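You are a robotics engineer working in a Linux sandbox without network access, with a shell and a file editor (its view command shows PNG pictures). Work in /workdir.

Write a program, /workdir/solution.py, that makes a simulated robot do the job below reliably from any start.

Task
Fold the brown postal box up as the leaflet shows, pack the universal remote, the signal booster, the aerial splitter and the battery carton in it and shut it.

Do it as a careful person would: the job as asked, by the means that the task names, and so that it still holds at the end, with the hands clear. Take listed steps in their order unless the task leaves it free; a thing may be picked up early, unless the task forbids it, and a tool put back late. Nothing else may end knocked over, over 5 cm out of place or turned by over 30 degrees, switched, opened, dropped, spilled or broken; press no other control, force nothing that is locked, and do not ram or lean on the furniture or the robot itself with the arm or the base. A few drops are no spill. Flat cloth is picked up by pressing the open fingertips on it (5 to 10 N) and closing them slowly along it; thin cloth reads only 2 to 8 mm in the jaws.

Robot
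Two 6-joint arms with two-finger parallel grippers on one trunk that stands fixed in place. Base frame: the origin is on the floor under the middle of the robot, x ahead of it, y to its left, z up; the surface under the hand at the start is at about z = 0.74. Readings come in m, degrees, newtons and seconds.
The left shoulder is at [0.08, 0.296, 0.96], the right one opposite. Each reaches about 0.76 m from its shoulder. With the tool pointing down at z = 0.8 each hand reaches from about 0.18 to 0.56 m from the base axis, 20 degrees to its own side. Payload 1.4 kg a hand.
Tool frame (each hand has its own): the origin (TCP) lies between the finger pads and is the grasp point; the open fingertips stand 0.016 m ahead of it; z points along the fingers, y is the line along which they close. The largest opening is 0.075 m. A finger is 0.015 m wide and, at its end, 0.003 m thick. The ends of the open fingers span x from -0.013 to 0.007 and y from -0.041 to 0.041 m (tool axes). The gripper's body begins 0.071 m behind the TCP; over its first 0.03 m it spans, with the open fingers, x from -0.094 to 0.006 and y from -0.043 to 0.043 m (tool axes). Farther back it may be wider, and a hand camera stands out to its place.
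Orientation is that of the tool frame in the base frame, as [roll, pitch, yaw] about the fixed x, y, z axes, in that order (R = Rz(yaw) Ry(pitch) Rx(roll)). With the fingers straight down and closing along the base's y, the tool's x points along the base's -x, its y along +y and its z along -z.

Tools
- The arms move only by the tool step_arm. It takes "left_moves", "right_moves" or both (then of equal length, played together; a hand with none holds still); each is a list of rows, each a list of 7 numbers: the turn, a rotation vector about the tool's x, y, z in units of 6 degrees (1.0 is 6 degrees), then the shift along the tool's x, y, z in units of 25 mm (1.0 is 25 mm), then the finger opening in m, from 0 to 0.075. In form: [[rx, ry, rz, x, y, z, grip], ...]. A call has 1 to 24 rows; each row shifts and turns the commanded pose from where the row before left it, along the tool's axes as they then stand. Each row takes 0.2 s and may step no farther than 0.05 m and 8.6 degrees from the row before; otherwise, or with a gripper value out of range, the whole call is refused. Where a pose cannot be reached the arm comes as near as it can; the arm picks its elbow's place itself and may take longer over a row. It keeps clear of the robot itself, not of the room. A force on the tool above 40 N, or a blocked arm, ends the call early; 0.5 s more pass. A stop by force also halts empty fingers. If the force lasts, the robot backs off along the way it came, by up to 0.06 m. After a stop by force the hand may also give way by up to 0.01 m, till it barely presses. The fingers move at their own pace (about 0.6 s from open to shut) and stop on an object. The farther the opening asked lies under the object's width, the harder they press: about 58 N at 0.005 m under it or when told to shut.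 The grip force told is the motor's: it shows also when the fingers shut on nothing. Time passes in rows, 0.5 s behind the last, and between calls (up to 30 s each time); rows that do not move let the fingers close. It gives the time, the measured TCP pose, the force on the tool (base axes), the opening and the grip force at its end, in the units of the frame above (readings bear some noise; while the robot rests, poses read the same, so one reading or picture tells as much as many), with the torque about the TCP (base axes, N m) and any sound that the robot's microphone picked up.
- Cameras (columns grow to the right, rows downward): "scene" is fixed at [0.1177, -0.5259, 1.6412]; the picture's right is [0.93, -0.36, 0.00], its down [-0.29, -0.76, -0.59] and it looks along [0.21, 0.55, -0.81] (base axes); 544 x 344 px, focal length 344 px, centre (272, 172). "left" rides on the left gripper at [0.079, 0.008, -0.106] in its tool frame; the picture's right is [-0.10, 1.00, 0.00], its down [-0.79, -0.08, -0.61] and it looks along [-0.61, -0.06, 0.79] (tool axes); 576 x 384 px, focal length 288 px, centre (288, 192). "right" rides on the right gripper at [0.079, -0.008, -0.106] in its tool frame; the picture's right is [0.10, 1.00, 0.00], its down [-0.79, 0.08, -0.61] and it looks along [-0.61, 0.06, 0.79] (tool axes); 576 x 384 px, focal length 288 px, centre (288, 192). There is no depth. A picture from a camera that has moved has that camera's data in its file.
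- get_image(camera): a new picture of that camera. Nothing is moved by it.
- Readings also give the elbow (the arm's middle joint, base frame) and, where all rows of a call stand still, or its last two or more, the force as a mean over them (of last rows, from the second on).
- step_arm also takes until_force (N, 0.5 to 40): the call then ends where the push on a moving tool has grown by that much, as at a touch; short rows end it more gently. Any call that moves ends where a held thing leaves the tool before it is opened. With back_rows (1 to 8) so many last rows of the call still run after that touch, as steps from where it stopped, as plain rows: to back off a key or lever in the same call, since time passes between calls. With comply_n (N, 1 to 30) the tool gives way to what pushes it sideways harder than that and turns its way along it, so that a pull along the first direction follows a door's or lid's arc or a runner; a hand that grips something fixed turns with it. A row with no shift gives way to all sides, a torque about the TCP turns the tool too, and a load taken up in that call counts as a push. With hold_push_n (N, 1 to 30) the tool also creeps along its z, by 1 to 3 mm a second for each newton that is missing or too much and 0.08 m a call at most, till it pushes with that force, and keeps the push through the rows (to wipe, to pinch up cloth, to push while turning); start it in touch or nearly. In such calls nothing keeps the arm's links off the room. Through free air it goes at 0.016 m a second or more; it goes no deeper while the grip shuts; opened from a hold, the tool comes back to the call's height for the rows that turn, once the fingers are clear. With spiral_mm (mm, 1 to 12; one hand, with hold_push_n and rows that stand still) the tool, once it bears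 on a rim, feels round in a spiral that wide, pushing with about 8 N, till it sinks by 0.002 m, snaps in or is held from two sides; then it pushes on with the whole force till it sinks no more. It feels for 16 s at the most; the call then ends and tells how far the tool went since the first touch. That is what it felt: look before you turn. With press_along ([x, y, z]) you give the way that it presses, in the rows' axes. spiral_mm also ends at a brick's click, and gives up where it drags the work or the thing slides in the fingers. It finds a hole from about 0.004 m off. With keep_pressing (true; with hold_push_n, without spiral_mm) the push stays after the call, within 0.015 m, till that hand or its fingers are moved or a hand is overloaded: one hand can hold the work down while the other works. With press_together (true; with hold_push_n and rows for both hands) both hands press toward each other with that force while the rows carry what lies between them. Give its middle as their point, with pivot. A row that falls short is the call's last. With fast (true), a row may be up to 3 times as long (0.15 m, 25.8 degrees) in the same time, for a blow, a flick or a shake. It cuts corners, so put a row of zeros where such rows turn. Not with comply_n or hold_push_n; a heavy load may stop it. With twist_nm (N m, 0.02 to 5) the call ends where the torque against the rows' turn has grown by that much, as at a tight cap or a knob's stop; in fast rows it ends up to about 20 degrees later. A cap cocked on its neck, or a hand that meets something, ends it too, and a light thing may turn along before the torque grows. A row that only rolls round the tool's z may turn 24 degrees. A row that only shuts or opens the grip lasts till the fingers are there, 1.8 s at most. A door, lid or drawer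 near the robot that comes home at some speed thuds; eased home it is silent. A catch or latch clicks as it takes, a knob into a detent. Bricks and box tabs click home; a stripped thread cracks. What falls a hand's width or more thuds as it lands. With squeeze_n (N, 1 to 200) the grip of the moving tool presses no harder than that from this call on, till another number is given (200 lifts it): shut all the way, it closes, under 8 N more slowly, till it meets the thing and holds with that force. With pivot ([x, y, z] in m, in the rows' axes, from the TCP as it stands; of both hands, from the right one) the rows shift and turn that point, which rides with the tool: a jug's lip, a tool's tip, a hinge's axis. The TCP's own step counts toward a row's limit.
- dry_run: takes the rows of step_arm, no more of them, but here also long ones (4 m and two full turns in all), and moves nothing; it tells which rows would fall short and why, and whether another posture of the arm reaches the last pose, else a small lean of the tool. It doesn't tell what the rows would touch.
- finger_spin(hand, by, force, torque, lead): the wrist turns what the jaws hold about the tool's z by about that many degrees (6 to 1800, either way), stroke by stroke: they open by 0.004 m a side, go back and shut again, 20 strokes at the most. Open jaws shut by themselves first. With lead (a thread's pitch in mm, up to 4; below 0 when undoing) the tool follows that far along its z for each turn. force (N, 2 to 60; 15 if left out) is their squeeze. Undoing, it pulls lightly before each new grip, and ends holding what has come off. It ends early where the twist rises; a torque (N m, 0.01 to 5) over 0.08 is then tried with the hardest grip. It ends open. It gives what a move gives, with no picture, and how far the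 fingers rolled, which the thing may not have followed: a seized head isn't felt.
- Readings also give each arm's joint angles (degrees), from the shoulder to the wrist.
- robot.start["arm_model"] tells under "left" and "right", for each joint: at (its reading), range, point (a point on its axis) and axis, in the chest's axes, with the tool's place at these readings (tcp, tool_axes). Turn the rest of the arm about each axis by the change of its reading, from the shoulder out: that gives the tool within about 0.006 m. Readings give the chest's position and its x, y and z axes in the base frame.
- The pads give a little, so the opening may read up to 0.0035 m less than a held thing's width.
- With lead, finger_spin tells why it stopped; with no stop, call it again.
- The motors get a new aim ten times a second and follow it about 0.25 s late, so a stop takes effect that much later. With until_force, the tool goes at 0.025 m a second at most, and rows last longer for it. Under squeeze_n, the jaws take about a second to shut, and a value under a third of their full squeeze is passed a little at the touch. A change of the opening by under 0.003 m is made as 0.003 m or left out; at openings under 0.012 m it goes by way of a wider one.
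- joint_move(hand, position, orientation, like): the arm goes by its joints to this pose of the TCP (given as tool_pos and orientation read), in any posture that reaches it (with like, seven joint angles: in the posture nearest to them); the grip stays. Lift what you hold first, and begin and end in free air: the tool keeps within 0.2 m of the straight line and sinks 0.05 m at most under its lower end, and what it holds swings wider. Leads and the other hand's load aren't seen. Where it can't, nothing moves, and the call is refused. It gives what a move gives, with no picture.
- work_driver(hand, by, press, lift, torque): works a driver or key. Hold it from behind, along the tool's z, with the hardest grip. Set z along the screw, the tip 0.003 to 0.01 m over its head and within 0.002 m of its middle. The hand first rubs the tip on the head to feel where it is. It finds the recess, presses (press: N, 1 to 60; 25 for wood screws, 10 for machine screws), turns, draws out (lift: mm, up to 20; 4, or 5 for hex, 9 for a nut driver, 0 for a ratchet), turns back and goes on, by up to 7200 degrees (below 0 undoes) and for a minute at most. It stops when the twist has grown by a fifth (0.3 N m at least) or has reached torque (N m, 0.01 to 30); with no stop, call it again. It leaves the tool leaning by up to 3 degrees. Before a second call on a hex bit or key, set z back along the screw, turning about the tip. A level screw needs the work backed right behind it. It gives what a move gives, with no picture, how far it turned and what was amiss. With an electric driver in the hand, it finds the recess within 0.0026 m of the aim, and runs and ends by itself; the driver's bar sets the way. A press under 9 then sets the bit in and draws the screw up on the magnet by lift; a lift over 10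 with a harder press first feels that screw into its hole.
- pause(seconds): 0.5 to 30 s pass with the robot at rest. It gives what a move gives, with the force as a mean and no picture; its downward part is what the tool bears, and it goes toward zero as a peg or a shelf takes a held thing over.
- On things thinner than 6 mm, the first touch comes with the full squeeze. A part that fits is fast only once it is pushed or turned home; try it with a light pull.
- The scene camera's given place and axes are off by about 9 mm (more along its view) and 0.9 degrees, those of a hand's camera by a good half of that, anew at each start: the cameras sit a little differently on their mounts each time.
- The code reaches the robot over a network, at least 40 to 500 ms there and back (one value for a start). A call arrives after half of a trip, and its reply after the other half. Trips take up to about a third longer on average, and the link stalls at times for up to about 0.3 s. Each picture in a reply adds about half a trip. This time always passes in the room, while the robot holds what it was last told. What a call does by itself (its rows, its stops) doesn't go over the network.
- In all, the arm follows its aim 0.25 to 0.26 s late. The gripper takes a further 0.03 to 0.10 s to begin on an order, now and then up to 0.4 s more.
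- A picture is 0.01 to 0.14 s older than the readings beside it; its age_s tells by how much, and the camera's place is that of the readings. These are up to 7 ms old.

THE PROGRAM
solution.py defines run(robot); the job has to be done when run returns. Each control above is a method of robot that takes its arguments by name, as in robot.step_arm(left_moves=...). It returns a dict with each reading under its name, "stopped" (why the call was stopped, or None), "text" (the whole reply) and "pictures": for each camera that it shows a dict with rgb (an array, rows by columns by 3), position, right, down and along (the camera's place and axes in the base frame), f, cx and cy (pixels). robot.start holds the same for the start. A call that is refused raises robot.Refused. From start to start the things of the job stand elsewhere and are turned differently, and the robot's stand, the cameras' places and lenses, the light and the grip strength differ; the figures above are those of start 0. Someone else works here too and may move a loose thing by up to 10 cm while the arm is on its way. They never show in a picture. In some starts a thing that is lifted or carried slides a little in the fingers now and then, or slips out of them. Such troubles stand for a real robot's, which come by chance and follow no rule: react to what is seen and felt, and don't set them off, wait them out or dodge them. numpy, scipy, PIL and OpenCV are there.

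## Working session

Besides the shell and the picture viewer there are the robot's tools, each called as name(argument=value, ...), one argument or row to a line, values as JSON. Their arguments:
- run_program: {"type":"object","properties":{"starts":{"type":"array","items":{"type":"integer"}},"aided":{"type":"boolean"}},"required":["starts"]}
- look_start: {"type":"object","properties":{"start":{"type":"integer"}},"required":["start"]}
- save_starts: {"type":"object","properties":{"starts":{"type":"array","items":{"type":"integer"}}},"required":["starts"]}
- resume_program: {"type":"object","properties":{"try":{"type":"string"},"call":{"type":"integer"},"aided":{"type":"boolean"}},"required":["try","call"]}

Start 0 reads:
time: 0.0
left_tool_pos: [0.318, 0.2376, 1.027]
left_orientation: [179.7, 0.5, 179.5]
left_wrist_force: [0.0, 0.1, -0.1]
left_torque: [0.0, 0.01, 0.0]
left_opening: 0.0752
left_grasp_force: 0.1
left_joint angles: [11.9, 8.4, 0.0, 84.7, 86.5, 90.4, 11.5]
left_elbow: [0.1169, 0.288, 1.2211]
right_tool_pos: [0.2936, -0.4109, 0.9512]
right_orientation: [-179.9, -0.5, 179.4]
right_wrist_force: [0.0, -0.3, 0.6]
right_torque: [0.0, 0.03, -0.01]
right_opening: 0.0752
right_grasp_force: 0.1
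right_joint angles: [-21.6, 6.7, 0.0, 104.1, 69.6, 90.3, -21.1]
right_elbow: [0.107, -0.3189, 1.2221]
chest position: [0.0001, 0.0, 0.96]
chest axes: [[1.0, -0.0004, 0.0], [0.0004, 1.0, 0.0], [0.0, 0.0, 1.0]]
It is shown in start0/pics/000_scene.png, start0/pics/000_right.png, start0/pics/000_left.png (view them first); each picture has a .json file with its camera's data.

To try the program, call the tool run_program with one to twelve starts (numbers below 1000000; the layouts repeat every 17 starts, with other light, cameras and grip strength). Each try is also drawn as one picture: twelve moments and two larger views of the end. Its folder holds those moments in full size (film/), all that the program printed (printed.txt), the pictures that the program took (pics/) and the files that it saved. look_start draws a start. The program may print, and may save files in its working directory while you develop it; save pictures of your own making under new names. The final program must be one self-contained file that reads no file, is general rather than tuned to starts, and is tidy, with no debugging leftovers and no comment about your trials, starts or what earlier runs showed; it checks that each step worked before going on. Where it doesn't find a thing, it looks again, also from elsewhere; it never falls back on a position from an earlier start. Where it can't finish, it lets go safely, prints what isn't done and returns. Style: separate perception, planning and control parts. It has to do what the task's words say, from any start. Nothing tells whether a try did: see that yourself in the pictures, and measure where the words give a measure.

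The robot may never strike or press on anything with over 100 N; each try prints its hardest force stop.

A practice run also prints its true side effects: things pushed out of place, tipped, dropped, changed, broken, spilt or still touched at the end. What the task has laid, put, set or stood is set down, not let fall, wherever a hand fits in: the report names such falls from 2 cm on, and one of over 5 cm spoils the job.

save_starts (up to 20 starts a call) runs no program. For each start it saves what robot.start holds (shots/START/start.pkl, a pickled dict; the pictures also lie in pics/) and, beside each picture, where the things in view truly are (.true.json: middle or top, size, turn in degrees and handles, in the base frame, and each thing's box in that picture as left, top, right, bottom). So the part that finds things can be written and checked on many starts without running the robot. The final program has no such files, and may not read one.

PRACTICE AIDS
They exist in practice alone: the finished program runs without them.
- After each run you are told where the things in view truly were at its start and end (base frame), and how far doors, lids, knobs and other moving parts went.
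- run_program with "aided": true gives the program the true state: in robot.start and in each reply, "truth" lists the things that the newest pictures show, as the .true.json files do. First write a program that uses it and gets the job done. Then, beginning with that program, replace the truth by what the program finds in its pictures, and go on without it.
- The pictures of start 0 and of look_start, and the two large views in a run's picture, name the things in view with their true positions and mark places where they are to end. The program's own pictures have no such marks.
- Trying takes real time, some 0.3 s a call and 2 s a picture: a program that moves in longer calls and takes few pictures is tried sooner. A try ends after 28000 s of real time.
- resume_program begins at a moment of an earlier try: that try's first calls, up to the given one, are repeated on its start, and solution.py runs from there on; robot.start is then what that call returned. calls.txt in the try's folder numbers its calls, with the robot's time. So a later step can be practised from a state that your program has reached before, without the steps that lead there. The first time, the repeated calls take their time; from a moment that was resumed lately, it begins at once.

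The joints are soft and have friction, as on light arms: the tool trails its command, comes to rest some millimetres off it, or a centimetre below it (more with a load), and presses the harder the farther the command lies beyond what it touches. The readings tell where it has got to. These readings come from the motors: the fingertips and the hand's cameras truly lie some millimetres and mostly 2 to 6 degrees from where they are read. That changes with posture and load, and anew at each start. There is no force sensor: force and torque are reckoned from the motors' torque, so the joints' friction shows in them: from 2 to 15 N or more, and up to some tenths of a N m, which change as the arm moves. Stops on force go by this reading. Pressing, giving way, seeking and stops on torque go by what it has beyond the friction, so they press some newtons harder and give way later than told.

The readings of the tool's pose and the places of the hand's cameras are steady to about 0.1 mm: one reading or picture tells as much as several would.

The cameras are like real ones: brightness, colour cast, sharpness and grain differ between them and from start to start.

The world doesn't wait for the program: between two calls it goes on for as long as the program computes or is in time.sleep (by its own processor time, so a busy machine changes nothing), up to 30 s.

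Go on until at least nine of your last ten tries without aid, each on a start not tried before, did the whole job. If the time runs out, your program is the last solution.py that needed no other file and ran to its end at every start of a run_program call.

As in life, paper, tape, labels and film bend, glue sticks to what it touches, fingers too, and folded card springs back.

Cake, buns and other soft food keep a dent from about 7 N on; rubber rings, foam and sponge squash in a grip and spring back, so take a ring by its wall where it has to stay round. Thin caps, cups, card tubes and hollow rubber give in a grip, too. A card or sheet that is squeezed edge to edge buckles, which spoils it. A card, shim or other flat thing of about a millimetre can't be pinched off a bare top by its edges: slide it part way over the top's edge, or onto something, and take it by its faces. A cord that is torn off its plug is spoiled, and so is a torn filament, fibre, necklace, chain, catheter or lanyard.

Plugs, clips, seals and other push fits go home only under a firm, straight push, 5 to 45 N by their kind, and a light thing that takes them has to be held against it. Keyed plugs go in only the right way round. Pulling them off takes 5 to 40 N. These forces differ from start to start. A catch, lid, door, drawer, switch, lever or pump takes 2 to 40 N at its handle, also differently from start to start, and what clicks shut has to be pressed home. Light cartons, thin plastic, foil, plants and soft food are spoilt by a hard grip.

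```bash
cd /workdir; ls -laR . | head -50; cat start0/pics/*.json; nproc; free -g; python3 -c "import sys, numpy, scipy, cv2; print(sys.version, numpy.__version__, scipy.__version__, cv2.__version__)"
```

```text
.:
total 16
drwxr-xr-x  4 agent agent 4096 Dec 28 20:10 .
drwxr-xr-x 22 root  root  4096 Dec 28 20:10 ..
drwxr-xr-x  2 agent agent 4096 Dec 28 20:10 pics
drwxr-xr-x  3 agent agent 4096 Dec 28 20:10 start0

./pics:
total 8
drwxr-xr-x 2 agent agent 4096 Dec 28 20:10 .
drwxr-xr-x 4 agent agent 4096 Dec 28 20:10 ..

./start0:
total 12
drwxr-xr-x 3 agent agent 4096 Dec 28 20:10 .
drwxr-xr-x 4 agent agent 4096 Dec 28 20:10 ..
drwxr-xr-x 2 agent agent 4096 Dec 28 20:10 pics

./start0/pics:
total 948
drwxr-xr-x 2 agent agent   4096 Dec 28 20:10 .
drwxr-xr-x 3 agent agent   4096 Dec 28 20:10 ..
-rw-r--r-- 1 agent agent    195 Jan  1  1970 000_left.json
-rw-r--r-- 1 agent agent 300038 Jan  1  1970 000_left.png
-rw-r--r-- 1 agent agent    198 Jan  1  1970 000_right.json
-rw-r--r-- 1 agent agent 329420 Jan  1  1970 000_right.png
-rw-r--r-- 1 agent agent    199 Jan  1  1970 000_scene.json
-rw-r--r-- 1 agent agent 314506 Jan  1  1970 000_scene.png
{"position": [0.237, 0.247, 1.1331], "right": [0.1047, 0.9945, 0.006], "down": [0.7813, -0.086, 0.6183], "along": [0.6153, -0.0601, -0.7859], "f": 288.2, "cx": 288.0, "cy": 192.0, "age_s": 0.026}{"position": [0.2154, -0.4182, 1.0578], "right": [-0.088, 0.9962, -0.0014], "down": [0.7933, 0.071, 0.6047], "along": [0.6025, 0.0521, -0.7965], "f": 288.2, "cx": 288.0, "cy": 192.0, "age_s": 0.052}{"position": [0.1177, -0.5259, 1.6412], "right": [0.9337, -0.3581, 0.0], "down": [-0.2898, -0.7557, -0.5874], "along": [0.2103, 0.5484, -0.8093], "f": 344.0, "cx": 272.0, "cy": 172.0, "age_s": 0.046}2
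               total        used        free      shared  buff/cache   available
Mem:               3           0           3           0           0           3
Swap:              0           0           0
3.13.15 (main, Aug  5 2026, 12:25:43) [GCC 15.3.0] 2.3.5 1.16.1 4.12.0
```

View /workdir/start0/pics/000_scene.png

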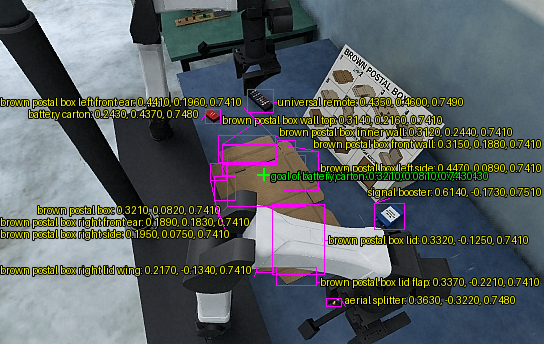

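View /workdir/start0/pics/000_left.png

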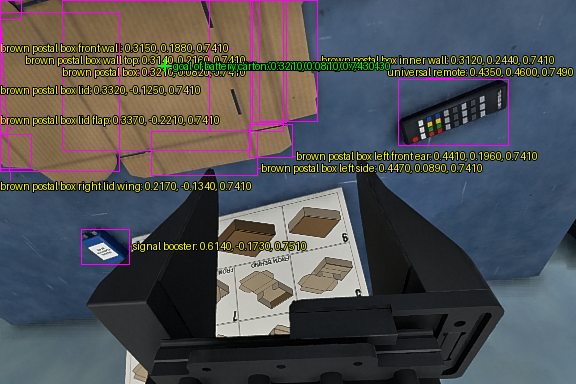

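View /workdir/start0/pics/000_right.png

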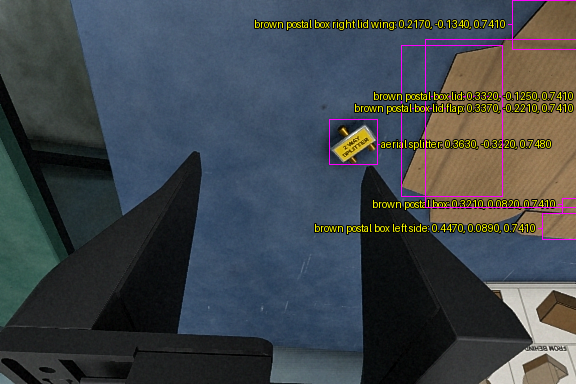

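save_starts(
  starts=[0,1,2,3,4,5,6,7,8,9,10,11,12,13,14,15,16],
)

```text
shots/0: start.pkl, pics/000_scene.true.json, pics/000_right.true.json, pics/000_left.true.json
shots/1: start.pkl, pics/000_scene.true.json, pics/000_right.true.json, pics/000_left.true.json
shots/2: start.pkl, pics/000_scene.true.json, pics/000_right.true.json, pics/000_left.true.json
shots/3: start.pkl, pics/000_scene.true.json, pics/000_right.true.json, pics/000_left.true.json
shots/4: start.pkl, pics/000_scene.true.json, pics/000_right.true.json, pics/000_left.true.json
shots/5: start.pkl, pics/000_scene.true.json, pics/000_right.true.json, pics/000_left.true.json
shots/6: start.pkl, pics/000_scene.true.json, pics/000_right.true.json, pics/000_left.true.json
shots/7: start.pkl, pics/000_scene.true.json, pics/000_right.true.json, pics/000_left.true.json
shots/8: start.pkl, pics/000_scene.true.json, pics/000_right.true.json, pics/000_left.true.json
shots/9: start.pkl, pics/000_scene.true.json, pics/000_right.true.json, pics/000_left.true.json
shots/10: start.pkl, pics/000_scene.true.json, pics/000_right.true.json, pics/000_left.true.json
shots/11: start.pkl, pics/000_scene.true.json, pics/000_right.true.json, pics/000_left.true.json
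shots/12: start.pkl, pics/000_scene.true.json, pics/000_right.true.json, pics/000_left.true.json
shots/13: start.pkl, pics/000_scene.true.json, pics/000_right.true.json, pics/000_left.true.json
shots/14: start.pkl, pics/000_scene.true.json, pics/000_right.true.json, pics/000_left.true.json
shots/15: start.pkl, pics/000_scene.true.json, pics/000_right.true.json, pics/000_left.true.json
shots/16: start.pkl, pics/000_scene.true.json, pics/000_right.true.json, pics/000_left.true.json
```

```bash
cd /workdir; ls shots/0 shots/0/pics; cat shots/0/pics/000_scene.true.json; echo; python3 -c "
import pickle
d=pickle.load(open('shots/0/start.pkl','rb'))
for k,v in d.items():
    if k=='pictures':
        for c,p in v.items(): print(c,{a:(b if a!='rgb' else b.shape) for a,b in p.items()})
    else: print(k,':',v)
"
```

```text
shots/0:
pics
start.pkl

shots/0/pics:
000_left.json
000_left.png
000_left.true.json
000_right.json
000_right.png
000_right.true.json
000_scene.json
000_scene.png
000_scene.true.json
{"time_s": 0.0, "things": [{"name": "brown postal box", "centre": [0.321, 0.082, 0.741], "size": [0.203, 0.163, 0.003], "yaw": -177.0, "tilt": 0, "foot_top_z": [0.74, 0.743], "box": [227, 155, 305, 206]}, {"name": "universal remote", "centre": [0.435, 0.46, 0.749], "size": [0.042, 0.14, 0.019], "yaw": -163.0, "tilt": 0, "foot_top_z": [0.74, 0.759], "box": [247, 89, 273, 112]}, {"name": "brown postal box inside", "top": [0.321, 0.081, 0.743], "size": [0.176, 0.126], "yaw": -177.0}, {"name": "signal booster", "centre": [0.614, -0.173, 0.751], "size": [0.046, 0.083, 0.022], "yaw": -76.0, "tilt": 0, "foot_top_z": [0.74, 0.762], "box": [374, 203, 404, 229]}, {"name": "aerial splitter", "centre": [0.363, -0.322, 0.748], "size": [0.048, 0.046, 0.017], "yaw": 140.0, "tilt": 0, "foot_top_z":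 [0.74, 0.757], "box": [326, 298, 341, 306]}, {"name": "battery carton", "centre": [0.243, 0.437, 0.748], "size": [0.031, 0.054, 0.016], "yaw": -157.0, "tilt": 0, "foot_top_z": [0.74, 0.756], "box": [205, 109, 220, 123]}, {"name": "brown postal box inner wall", "centre": [0.312, 0.244, 0.741], "handles": [[0.311, 0.26, 0.741]], "moves": "turns", "axis": [1.0, 0.05, 0.0], "pivot": [0.313, 0.219, 0.741], "now": -0.0, "shut_open": [90.0, 0.0], "box": [218, 135, 275, 162]}, {"name": "brown postal box wall top", "centre": [0.314, 0.216, 0.741], "moves": "turns", "axis": [1.0, 0.05, 0.0], "pivot": [0.314, 0.213, 0.741], "now": -0.0, "shut_open": [90.0, 0.0], "box": [222, 144, 276, 164]}, {"name": "brown postal box lid flap", "centre": [0.337, -0.221, 0.741], "handles": [[0.338, -0.234, 0.741]], "moves": "turns", "axis": [-1.0, -0.05, 0.0], "pivot": [0.336, -0.201, 0.741], "now": 0.0, "shut_open": [90.0, 0.0], "box": [276, 267, 316, 285]}, {"name": "brown postal box front wall", "centre": [0.315, 0.188, 0.741], "moves": "turns", "axis": [1.0, 0.05, 0.0], "pivot": [0.316, 0.164, 0.741], "now": -0.0, "shut_open": [90.0, 0.0], "box": [222, 145, 283, 175]}, {"name": "brown postal box left front ear", "centre": [0.441, 0.196, 0.741], "handles": [[0.43, 0.219, 0.741]], "moves": "turns", "axis": [1.0, 0.05, 0.0], "pivot": [0.443, 0.167, 0.741], "now": -0.0, "shut_open": [90.0, 0.0], "box": [277, 140, 295, 155]}, {"name": "brown postal box right front ear", "centre": [0.189, 0.183, 0.741], "handles": [[0.192, 0.206, 0.741]], "moves": "turns", "axis": [1.0, 0.05, 0.0], "pivot": [0.19, 0.153, 0.741], "now": -0.0, "shut_open": [90.0, 0.0], "box": [210, 163, 226, 180]}, {"name": "brown postal box left side", "centre": [0.447, 0.089, 0.741], "moves": "turns", "axis": [0.05, -1.0, 0.0], "pivot":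 [0.422, 0.088, 0.741], "now": 0.0, "shut_open": [90.0, 0.0], "box": [283, 151, 318, 190]}, {"name": "brown postal box right side", "centre": [0.195, 0.075, 0.741], "moves": "turns", "axis": [-0.05, 1.0, 0.0], "pivot": [0.219, 0.077, 0.741], "now": 0.0, "shut_open": [90.0, 0.0], "box": [214, 176, 235, 200]}, {"name": "brown postal box right lid wing", "centre": [0.217, -0.134, 0.741], "handles": [[0.203, -0.146, 0.741]], "moves": "turns", "axis": [-0.05, 1.0, 0.0], "pivot": [0.235, -0.13, 0.741], "now": 0.0, "shut_open": [90.0, 0.0], "box": [256, 267, 273, 272]}, {"name": "brown postal box lid", "centre": [0.332, -0.125, 0.741], "moves": "turns", "axis": [-1.0, -0.05, 0.0], "pivot": [0.328, -0.048, 0.741], "now": 0.0, "shut_open": [90.0, 0.0], "box": [272, 204, 324, 274]}]}
stopped : None
text : time: 0.0
left_tool_pos: [0.318, 0.2376, 1.027]
left_orientation: [179.7, 0.5, 179.5]
left_wrist_force: [0.0, 0.1, -0.1]
left_torque: [0.0, 0.01, 0.0]
left_opening: 0.0752
left_grasp_force: 0.1
left_joint angles: [11.9, 8.4, 0.0, 84.7, 86.5, 90.4, 11.5]
left_elbow: [0.1169, 0.288, 1.2211]
right_tool_pos: [0.2936, -0.4109, 0.9512]
right_orientation: [-179.9, -0.5, 179.4]
right_wrist_force: [0.0, -0.3, 0.6]
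right_torque: [0.0, 0.03, -0.01]
right_opening: 0.0752
right_grasp_force: 0.1
right_joint angles: [-21.6, 6.7, 0.0, 104.1, 69.6, 90.3, -21.1]
right_elbow: [0.107, -0.3189, 1.2221]
chest position: [0.0001, 0.0, 0.96]
chest axes: [[1.0, -0.0004, 0.0], [0.0004, 1.0, 0.0], [0.0, 0.0, 1.0]]
time : 0.0
left_tool_pos : [0.318, 0.2376, 1.027]
left_orientation : [179.7, 0.5, 179.5]
left_wrist_force : [0.0, 0.1, -0.1]
left_torque : [0.0, 0.01, 0.0]
left_opening : 0.0752
left_grasp_force : 0.1
left_joint angles : [11.9, 8.4, 0.0, 84.7, 86.5, 90.4, 11.5]
left_elbow : [0.1169, 0.288, 1.2211]
right_tool_pos : [0.2936, -0.4109, 0.9512]
right_orientation : [-179.9, -0.5, 179.4]
right_wrist_force : [0.0, -0.3, 0.6]
right_torque : [0.0, 0.03, -0.01]
right_opening : 0.0752
right_grasp_force : 0.1
right_joint angles : [-21.6, 6.7, 0.0, 104.1, 69.6, 90.3, -21.1]
right_elbow : [0.107, -0.3189, 1.2221]
chest position : [0.0001, 0.0, 0.96]
chest axes : [[1.0, -0.0004, 0.0], [0.0004, 1.0, 0.0], [0.0, 0.0, 1.0]]
scene {'position': array([ 0.1177, -0.5259,  1.6412]), 'right': array([ 0.9337, -0.3581,  0.    ]), 'down': array([-0.2898, -0.7557, -0.5874]), 'along': array([ 0.2103,  0.5484, -0.8093]), 'f': 344.0, 'cx': 272.0, 'cy': 172.0, 'age_s': 0.046, 'rgb': (344, 544, 3)}
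right {'position': array([ 0.2154, -0.4182,  1.0578]), 'right': array([-0.088 ,  0.9962, -0.0014]), 'down': array([0.7933, 0.071 , 0.6047]), 'along': array([ 0.6025,  0.0521, -0.7965]), 'f': 288.2, 'cx': 288.0, 'cy': 192.0, 'age_s': 0.052, 'rgb': (384, 576, 3)}
left {'position': array([0.237 , 0.247 , 1.1331]), 'right': array([0.1047, 0.9945, 0.006 ]), 'down': array([ 0.7813, -0.086 ,  0.6183]), 'along': array([ 0.6153, -0.0601, -0.7859]), 'f': 288.2, 'cx': 288.0, 'cy': 192.0, 'age_s': 0.026, 'rgb': (384, 576, 3)}
arm_model : {'left': {'at': [11.91, 8.39, 0.0, 84.75, 86.45, 90.38, 11.47], 'range': [[-148.0, 173.0], [-88.0, 118.0], [0.0, 0.0], [2.0, 175.0], [-88.0, 88.0], [2.0, 178.0], [-118.0, 118.0]], 'point': [[0.06, 0.3, -0.0409], [0.0796, 0.2958, 0.0], [0.0796, 0.2958, 0.0], [0.1172, 0.2879, 0.2612], [0.3598, 0.2367, 0.3077], [0.399, 0.2285, 0.234], [0.3606, 0.2368, 0.1984]], 'axis': [[0.0, 0.0, -1.0], [0.2064, 0.9785, 0.0], [0.0, 0.0, 0.0], [0.2064, 0.9785, 0.0], [0.2064, 0.9785, 0.0], [0.9784, -0.2064, 0.0072], [-0.0084, -0.005, 1.0]], 'slides': [False, False, False, False, False, False, False], 'tcp': [0.3177, 0.2378, 0.067], 'tool_axes': [[-0.9999, 0.0076, -0.0084], [0.0076, 1.0, 0.0051], [0.0084, 0.005, -1.0]]}, 'right': {'at': [-21.63, 6.7, 0.0, 104.14, 69.59, 90.33, -21.08], 'range': [[-148.0, 173.0], [-88.0, 118.0], [0.0, 0.0], [2.0, 175.0], [-88.0, 88.0], [2.0, 178.0], [-118.0, 118.0]], 'point': [[0.06, -0.3, -0.0409], [0.0786, -0.3073, 0.0], [0.0786, -0.3073, 0.0], [0.1072, -0.3187, 0.2622], [0.3399, -0.411, 0.2311], [0.3761, -0.4254, 0.1568], [0.3391, -0.4109, 0.1218]], 'axis': [[0.0, 0.0, 1.0], [0.3686, 0.9296, 0.0], [0.0, 0.0, 0.0], [0.3686, 0.9296, 0.0], [0.3686, 0.9296, 0.0], [-0.9295, 0.3686, 0.0076], [-0.0092, -0.0025, -1.0]], 'slides': [False, False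, False, False, False, False, False], 'tcp': [0.2939, -0.4108, -0.0088], 'tool_axes': [[-0.9999, 0.0097, 0.0092], [0.0097, 1.0, -0.0026], [-0.0092, -0.0025, -1.0]]}}
```

```bash
cd /workdir; mkdir -p tmp; cat > tmp/mont.py <<'E'
from PIL import Image
import sys
def mont(files,cols,out,scale=1):
    ims=[Image.open(f).convert('RGB') for f in files]
    w=max(i.width for i in ims);h=max(i.height for i in ims)
    w=int(w*scale);h=int(h*scale)
    rows=(len(ims)+cols-1)//cols
    M=Image.new('RGB',(w*cols,h*rows))
    for k,i in enumerate(ims):
        M.paste(i.resize((int(i.width*scale),int(i.height*scale)),Image.LANCZOS),((k%cols)*w,(k//cols)*h))
    M.save(out)
if __name__=='__main__':
    mont(sys.argv[4:],int(sys.argv[1]),sys.argv[3],float(sys.argv[2]))
E
python3 tmp/mont.py 3 1 tmp/a.png shots/{0,1,2,3,4,5,6,7,8}/pics/000_scene.png; python3 tmp/mont.py 3 1 tmp/b.png shots/{9,10,11,12,13,14,15,16}/pics/000_scene.png
python3 - <<'E'
import json
for s in range(17):
    T={}
    for c in ['scene','left','right']:
        for t in json.load(open(f'shots/{s}/pics/000_{c}.true.json'))['things']:
            T[t['name']]=t
    print(s)
    for n in ['brown postal box','brown postal box inside','universal remote','signal booster','aerial splitter','battery carton']:
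        t=T.get(n)
        if t: print('   ',n,t.get('centre',t.get('top')),t['size'],t['yaw'])
        else: print('   ',n,'-')
    print([k for k in T if not k.startswith('brown') and k not in ['universal remote','signal booster','aerial splitter','battery carton']])
E
```

```text
0
    brown postal box [0.321, 0.082, 0.741] [0.203, 0.163, 0.003] -177.0
    brown postal box inside [0.321, 0.081, 0.743] [0.176, 0.126] -177.0
    universal remote [0.435, 0.46, 0.749] [0.042, 0.14, 0.019] -163.0
    signal booster [0.614, -0.173, 0.751] [0.046, 0.083, 0.022] -76.0
    aerial splitter [0.363, -0.322, 0.748] [0.048, 0.046, 0.017] 140.0
    battery carton [0.243, 0.437, 0.748] [0.031, 0.054, 0.016] -157.0
[]
1
    brown postal box [0.376, 0.072, 0.741] [0.203, 0.163, 0.003] 159.0
    brown postal box inside [0.375, 0.07, 0.743] [0.176, 0.126] 159.0
    universal remote [0.28, 0.308, 0.749] [0.042, 0.14, 0.019] 118.0
    signal booster [0.454, -0.416, 0.751] [0.046, 0.083, 0.022] 97.0
    aerial splitter [0.278, -0.353, 0.748] [0.048, 0.046, 0.017] 133.0
    battery carton [0.478, 0.362, 0.748] [0.031, 0.054, 0.016] -97.0
[]
2
    brown postal box [0.494, -0.02, 0.741] [0.203, 0.163, 0.003] 163.0
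    brown postal box inside [0.493, -0.021, 0.743] [0.176, 0.126] 163.0
    universal remote [0.619, 0.35, 0.749] [0.042, 0.14, 0.019] 53.0
    signal booster [0.547, -0.428, 0.751] [0.046, 0.083, 0.022] -12.0
    aerial splitter [0.775, -0.311, 0.748] [0.048, 0.046, 0.017] -102.0
    battery carton [0.389, 0.297, 0.748] [0.031, 0.054, 0.016] 36.0
[]
3
    brown postal box [0.416, -0.015, 0.741] [0.203, 0.163, 0.003] 144.0
    brown postal box inside [0.415, -0.016, 0.743] [0.176, 0.126] 144.0
    universal remote [0.456, 0.324, 0.749] [0.042, 0.14, 0.019] 77.0
    signal booster [0.535, -0.367, 0.751] [0.046, 0.083, 0.022] -104.0
    aerial splitter [0.405, -0.43, 0.748] [0.048, 0.046, 0.017] 140.0
    battery carton [0.327, 0.412, 0.748] [0.031, 0.054, 0.016] -145.0
[]
4
    brown postal box [0.48, 0.056, 0.741] [0.203, 0.163, 0.003] 172.0
    brown postal box inside [0.48, 0.054, 0.743] [0.176, 0.126] 172.0
    universal remote [0.419, 0.32, 0.749] [0.042, 0.14, 0.019] 147.0
    signal booster [0.597, -0.412, 0.751] [0.046, 0.083, 0.022] 109.0
    aerial splitter [0.45, -0.407, 0.748] [0.048, 0.046, 0.017] 167.0
    battery carton [0.384, 0.442, 0.748] [0.031, 0.054, 0.016] -27.0
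[]
5
    brown postal box [0.462, 0.125, 0.741] [0.203, 0.163, 0.003] 144.0
    brown postal box inside [0.461, 0.124, 0.743] [0.176, 0.126] 144.0
    universal remote [0.465, 0.396, 0.749] [0.042, 0.14, 0.019] -81.0
    signal booster [0.347, -0.259, 0.751] [0.046, 0.083, 0.022] 83.0
    aerial splitter [0.572, -0.388, 0.748] [0.048, 0.046, 0.017] -14.0
    battery carton [0.631, 0.327, 0.748] [0.031, 0.054, 0.016] -41.0
[]
6
    brown postal box [0.461, 0.094, 0.741] [0.203, 0.163, 0.003] 163.0
    brown postal box inside [0.46, 0.092, 0.743] [0.176, 0.126] 163.0
    universal remote [0.282, 0.493, 0.749] [0.042, 0.14, 0.019] -175.0
    signal booster [0.4, -0.317, 0.751] [0.046, 0.083, 0.022] -91.0
    aerial splitter [0.292, -0.272, 0.748] [0.048, 0.046, 0.017] -33.0
    battery carton [0.551, 0.384, 0.748] [0.031, 0.054, 0.016] 138.0
[]
7
    brown postal box [0.467, -0.047, 0.741] [0.203, 0.163, 0.003] -179.0
    brown postal box inside [0.467, -0.048, 0.743] [0.176, 0.126] -179.0
    universal remote [0.653, 0.247, 0.749] [0.042, 0.14, 0.019] -47.0
    signal booster [0.535, -0.536, 0.751] [0.046, 0.083, 0.022] 4.0
    aerial splitter [0.481, -0.442, 0.748] [0.048, 0.046, 0.017] 26.0
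    battery carton [0.398, 0.268, 0.748] [0.031, 0.054, 0.016] 91.0
[]
8
    brown postal box [0.484, -0.038, 0.741] [0.203, 0.163, 0.003] 166.0
    brown postal box inside [0.484, -0.04, 0.743] [0.176, 0.126] 166.0
    universal remote [0.585, 0.243, 0.749] [0.042, 0.14, 0.019] -122.0
    signal booster [0.361, -0.453, 0.751] [0.046, 0.083, 0.022] -3.0
    aerial splitter [0.636, -0.262, 0.748] [0.048, 0.046, 0.017] -102.0
    battery carton [0.351, 0.227, 0.748] [0.031, 0.054, 0.016] 82.0
[]
9
    brown postal box [0.499, 0.039, 0.741] [0.203, 0.163, 0.003] 167.0
    brown postal box inside [0.499, 0.038, 0.743] [0.176, 0.126] 167.0
    universal remote [0.713, 0.33, 0.749] [0.042, 0.14, 0.019] 151.0
    signal booster [0.583, -0.364, 0.751] [0.046, 0.083, 0.022] 38.0
    aerial splitter [0.352, -0.393, 0.748] [0.048, 0.046, 0.017] 171.0
    battery carton [0.468, 0.328, 0.748] [0.031, 0.054, 0.016] -60.0
[]
10
    brown postal box [0.477, 0.044, 0.741] [0.203, 0.163, 0.003] -21.0
    brown postal box inside [0.477, 0.046, 0.743] [0.176, 0.126] -21.0
    universal remote [0.414, 0.371, 0.749] [0.042, 0.14, 0.019] 121.0
    signal booster [0.53, -0.235, 0.751] [0.046, 0.083, 0.022] -69.0
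    aerial splitter [0.345, -0.188, 0.748] [0.048, 0.046, 0.017] -57.0
    battery carton [0.512, 0.483, 0.748] [0.031, 0.054, 0.016] -163.0
[]
11
    brown postal box [0.387, -0.045, 0.741] [0.203, 0.163, 0.003] 169.0
    brown postal box inside [0.387, -0.047, 0.743] [0.176, 0.126] 169.0
    universal remote [0.417, 0.315, 0.749] [0.042, 0.14, 0.019] 64.0
    signal booster [0.233, -0.449, 0.751] [0.046, 0.083, 0.022] -36.0
    aerial splitter [0.513, -0.398, 0.748] [0.048, 0.046, 0.017] 40.0
    battery carton [0.239, 0.331, 0.748] [0.031, 0.054, 0.016] 75.0
[]
12
    brown postal box [0.376, -0.057, 0.741] [0.203, 0.163, 0.003] 168.0
    brown postal box inside [0.376, -0.059, 0.743] [0.176, 0.126] 168.0
    universal remote [0.489, 0.348, 0.749] [0.042, 0.14, 0.019] -30.0
    signal booster [0.447, -0.497, 0.751] [0.046, 0.083, 0.022] 140.0
    aerial splitter [0.31, -0.442, 0.748] [0.048, 0.046, 0.017] 18.0
    battery carton [0.216, 0.128, 0.748] [0.031, 0.054, 0.016] 5.0
[]
13
    brown postal box [0.487, 0.007, 0.741] [0.203, 0.163, 0.003] -171.0
    brown postal box inside [0.487, 0.005, 0.743] [0.176, 0.126] -171.0
    universal remote [0.593, 0.29, 0.749] [0.042, 0.14, 0.019] 134.0
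    signal booster [0.435, -0.37, 0.751] [0.046, 0.083, 0.022] -108.0
    aerial splitter [0.392, -0.464, 0.748] [0.048, 0.046, 0.017] 79.0
    battery carton [0.455, 0.29, 0.748] [0.031, 0.054, 0.016] -10.0
[]
14
    brown postal box [0.422, -0.027, 0.741] [0.203, 0.163, 0.003] 158.0
    brown postal box inside [0.421, -0.028, 0.743] [0.176, 0.126] 158.0
    universal remote [0.444, 0.287, 0.749] [0.042, 0.14, 0.019] -119.0
    signal booster [0.436, -0.39, 0.751] [0.046, 0.083, 0.022] 3.0
    aerial splitter [0.388, -0.526, 0.748] [0.048, 0.046, 0.017] 155.0
    battery carton [0.574, 0.4, 0.748] [0.031, 0.054, 0.016] -130.0
[]
15
    brown postal box [0.413, 0.112, 0.741] [0.203, 0.163, 0.003] 155.0
    brown postal box inside [0.412, 0.111, 0.743] [0.176, 0.126] 155.0
    universal remote [0.285, 0.492, 0.749] [0.042, 0.14, 0.019] -180.0
    signal booster [0.303, -0.401, 0.751] [0.046, 0.083, 0.022] 35.0
    aerial splitter [0.413, -0.323, 0.748] [0.048, 0.046, 0.017] -12.0
    battery carton [0.234, 0.237, 0.748] [0.031, 0.054, 0.016] 162.0
[]
16
    brown postal box [0.477, 0.02, 0.741] [0.203, 0.163, 0.003] -155.0
    brown postal box inside [0.478, 0.018, 0.743] [0.176, 0.126] -155.0
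    universal remote [0.419, 0.284, 0.749] [0.042, 0.14, 0.019] -83.0
    signal booster [0.662, -0.392, 0.751] [0.046, 0.083, 0.022] 103.0
    aerial splitter [0.515, -0.357, 0.748] [0.048, 0.046, 0.017] -169.0
    battery carton [0.57, 0.285, 0.748] [0.031, 0.054, 0.016] -81.0
[]
```

View /workdir/tmp/a.png

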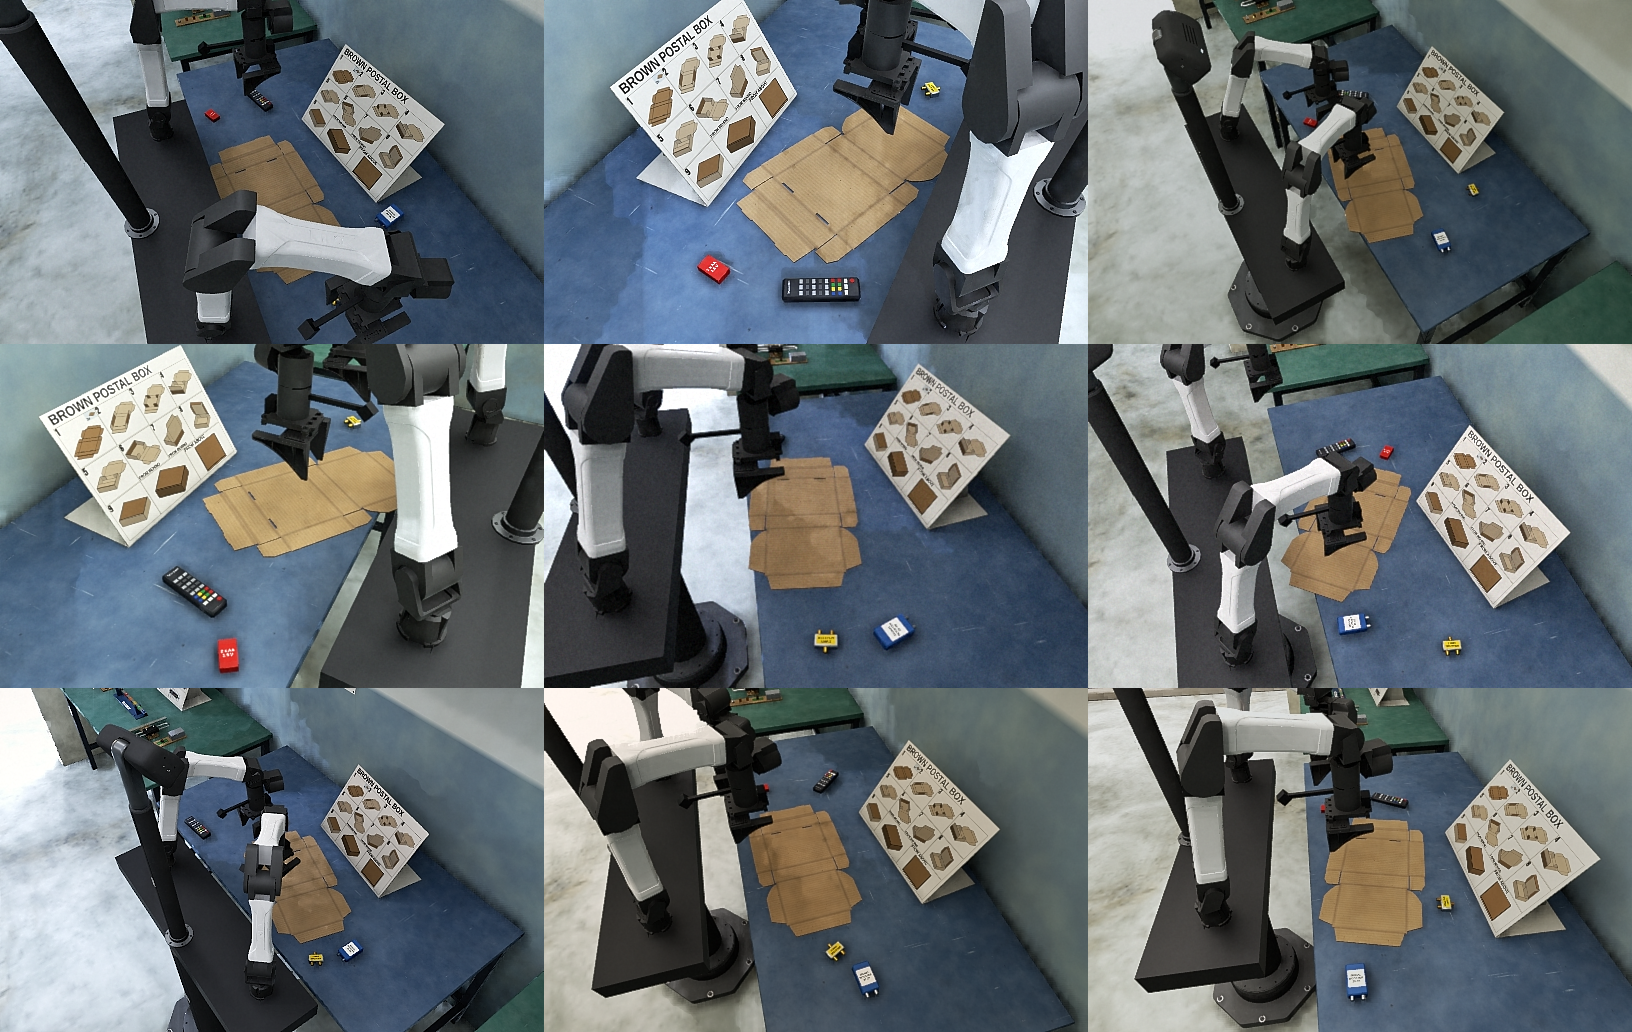

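View /workdir/tmp/b.png

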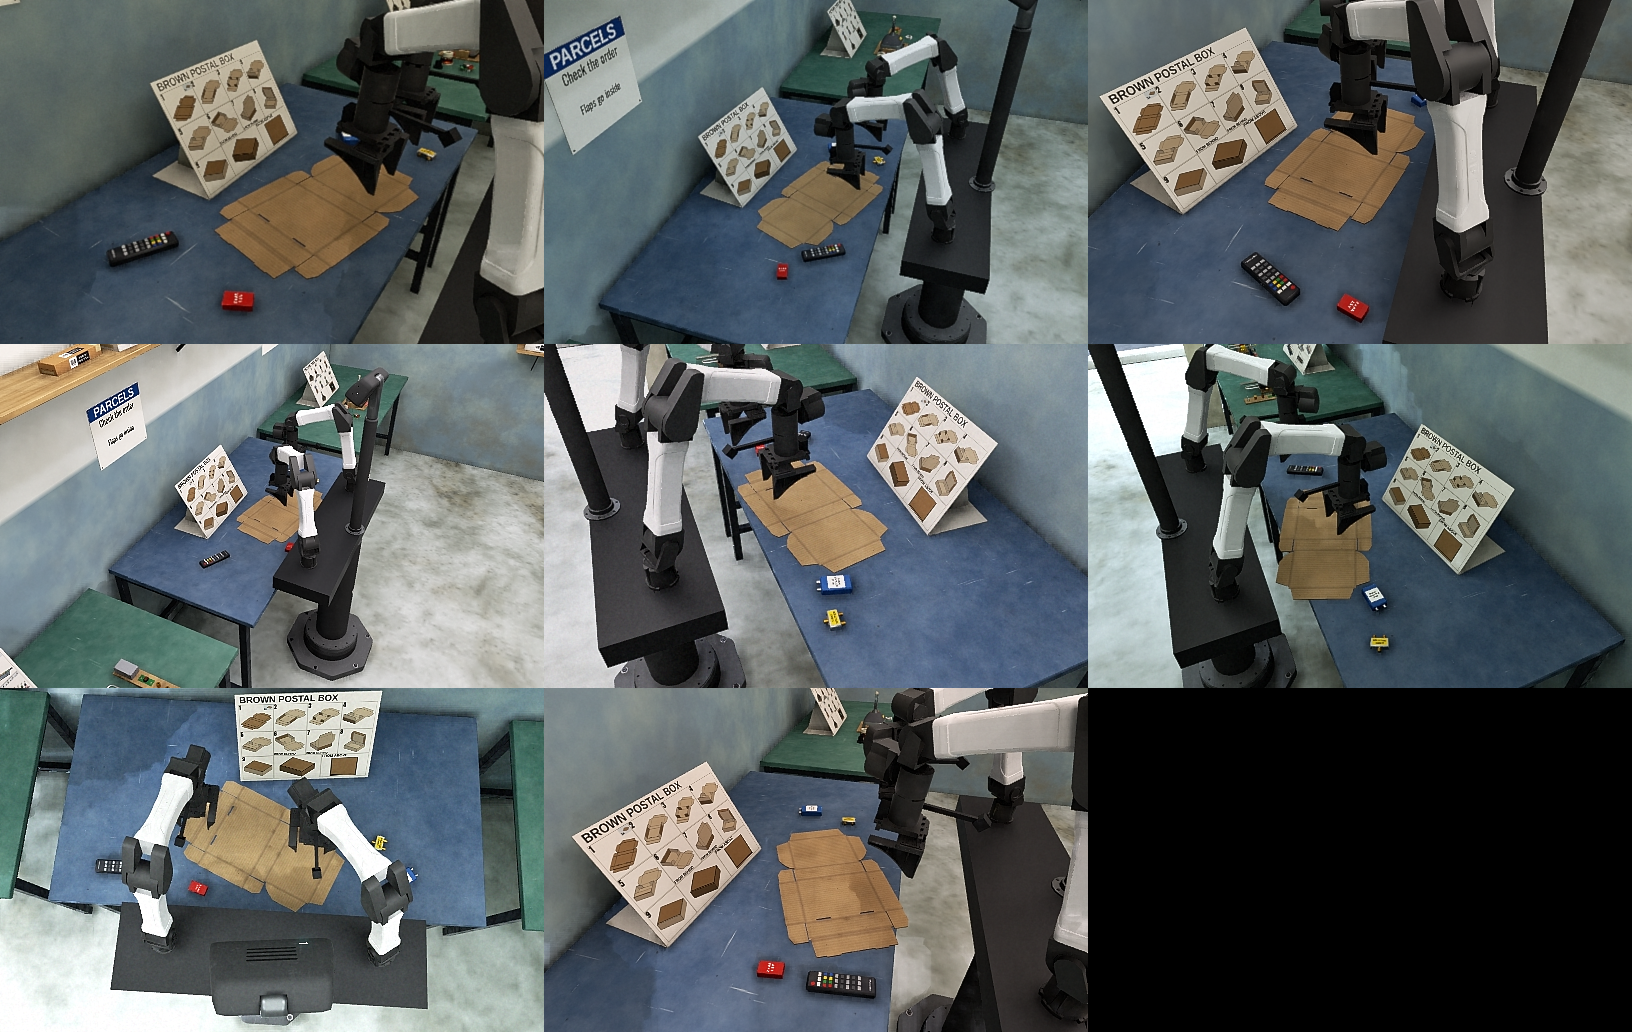

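```bash
cd /workdir; python3 - <<'E'
import json, numpy as np, collections
acc=collections.defaultdict(list)
for s in range(17):
    T={}
    for c in ['scene','left','right']:
        for t in json.load(open(f'shots/{s}/pics/000_{c}.true.json'))['things']:
            T[t['name']]=t
    b=T['brown postal box']
    # refine yaw
    P=[(T[n]['pivot']) for n in ['brown postal box inner wall','brown postal box lid flap'] if n in T]
    yaw=np.radians(b['yaw'])
    if len(P)==2:
        d=np.array(P[1])-np.array(P[0]); yaw=np.arctan2(d[1],d[0])-np.pi/2
    R=np.array([[np.cos(yaw),-np.sin(yaw),0],[np.sin(yaw),np.cos(yaw),0],[0,0,1]])
    c=np.array(b['centre']);c[2]=0.74
    for n,t in T.items():
        if n.startswith('brown') and 'pivot' in t:
            acc[n].append(np.r_[R.T@(np.array(t['centre'])-c),R.T@(np.array(t['pivot'])-c),R.T@np.array(t['axis']), R.T@(np.array(t['handles'][0])-c) if 'handles' in t else [0,0,0], t['shut_open']])
np.set_printoptions(precision=4,suppress=True,linewidth=200)
for n,v in acc.items():
    m=np.mean(v,0)
    print(n,len(v),'\n   c',m[:3],'piv',m[3:6],'ax',m[6:9],'h',m[9:12],m[12:])
E
python3 - <<'E'
from PIL import Image
for s,box in [(1,(30,0,260,215)),(3,(30,0,250,210)),(16,(20,65,230,265)),(15,(225,0,390,100))]:
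    im=Image.open(f'/workdir/shots/{s}/pics/000_scene.png').crop(box)
    im.resize((im.width*5,im.height*5),Image.LANCZOS).save(f'/workdir/tmp/leaf{s}.png')
E
```

```text
brown postal box inner wall 11 
   c [ 0.0001 -0.1617  0.001 ] piv [ 0.0001 -0.1375  0.001 ] ax [-1.0004  0.0005  0.    ] h [ 0.0002 -0.1777  0.001 ] [90.  0.]
brown postal box wall top 14 
   c [-0.    -0.134  0.001] piv [ 0.     -0.1307  0.001 ] ax [-1.0007  0.0007  0.    ] h [0. 0. 0.] [90.  0.]
brown postal box lid flap 15 
   c [0.0005 0.3037 0.001 ] piv [0.0004 0.2835 0.001 ] ax [ 1.0007 -0.0008  0.    ] h [0.0005 0.3165 0.001 ] [90.  0.]
brown postal box front wall 14 
   c [ 0.0001 -0.1064  0.001 ] piv [ 0.     -0.0818  0.001 ] ax [-1.0007  0.0007  0.    ] h [0. 0. 0.] [90.  0.]
brown postal box left front ear 3 
   c [-0.1262 -0.1074  0.001 ] piv [-0.1269 -0.0781  0.001 ] ax [-0.9998  0.0025  0.    ] h [-0.1163 -0.1301  0.001 ] [90.  0.]
brown postal box right front ear 17 
   c [ 0.1261 -0.1076  0.001 ] piv [ 0.1268 -0.0783  0.001 ] ax [-1.0005  0.0009  0.    ] h [ 0.1217 -0.1304  0.001 ] [90.  0.]
brown postal box left side 5 
   c [-0.1262  0.0004  0.001 ] piv [-0.1013  0.0002  0.001 ] ax [0.0044 1.0003 0.    ] h [0. 0. 0.] [90.  0.]
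brown postal box right side 16 
   c [ 0.1263 -0.      0.001 ] piv [ 0.1018 -0.0002  0.001 ] ax [-0.0002 -1.0005  0.    ] h [0. 0. 0.] [90.  0.]
brown postal box right lid wing 16 
   c [0.116  0.2102 0.001 ] piv [0.0972 0.2073 0.001 ] ax [-0.0002 -1.0005  0.    ] h [0.1301 0.2217 0.001 ] [90.  0.]
brown postal box lid 17 
   c [0.0002 0.2071 0.001 ] piv [0.0002 0.1306 0.001 ] ax [ 1.0005 -0.0009  0.    ] h [0. 0. 0.] [90.  0.]
brown postal box left lid wing 9 
   c [-0.1155  0.2106  0.001 ] piv [-0.0964  0.2075  0.001 ] ax [0.002  1.0008 0.    ] h [-0.1294  0.2221  0.001 ] [90.  0.]
brown postal box back wall 16 
   c [0.0002 0.1063 0.001 ] piv [0.0002 0.0816 0.001 ] ax [ 1.0005 -0.0006  0.    ] h [0. 0. 0.] [90.  0.]
brown postal box left back ear 5 
   c [-0.1254  0.1063  0.001 ] piv [-0.1263  0.0787  0.001 ] ax [ 1.0009 -0.0042  0.    ] h [-0.1152  0.1273  0.001 ] [90.  0.]
brown postal box right back ear 12 
   c [0.1263 0.1057 0.001 ] piv [0.127  0.0782 0.001 ] ax [1.     0.0002 0.    ] h [0.122  0.1266 0.001 ] [90.  0.]
```

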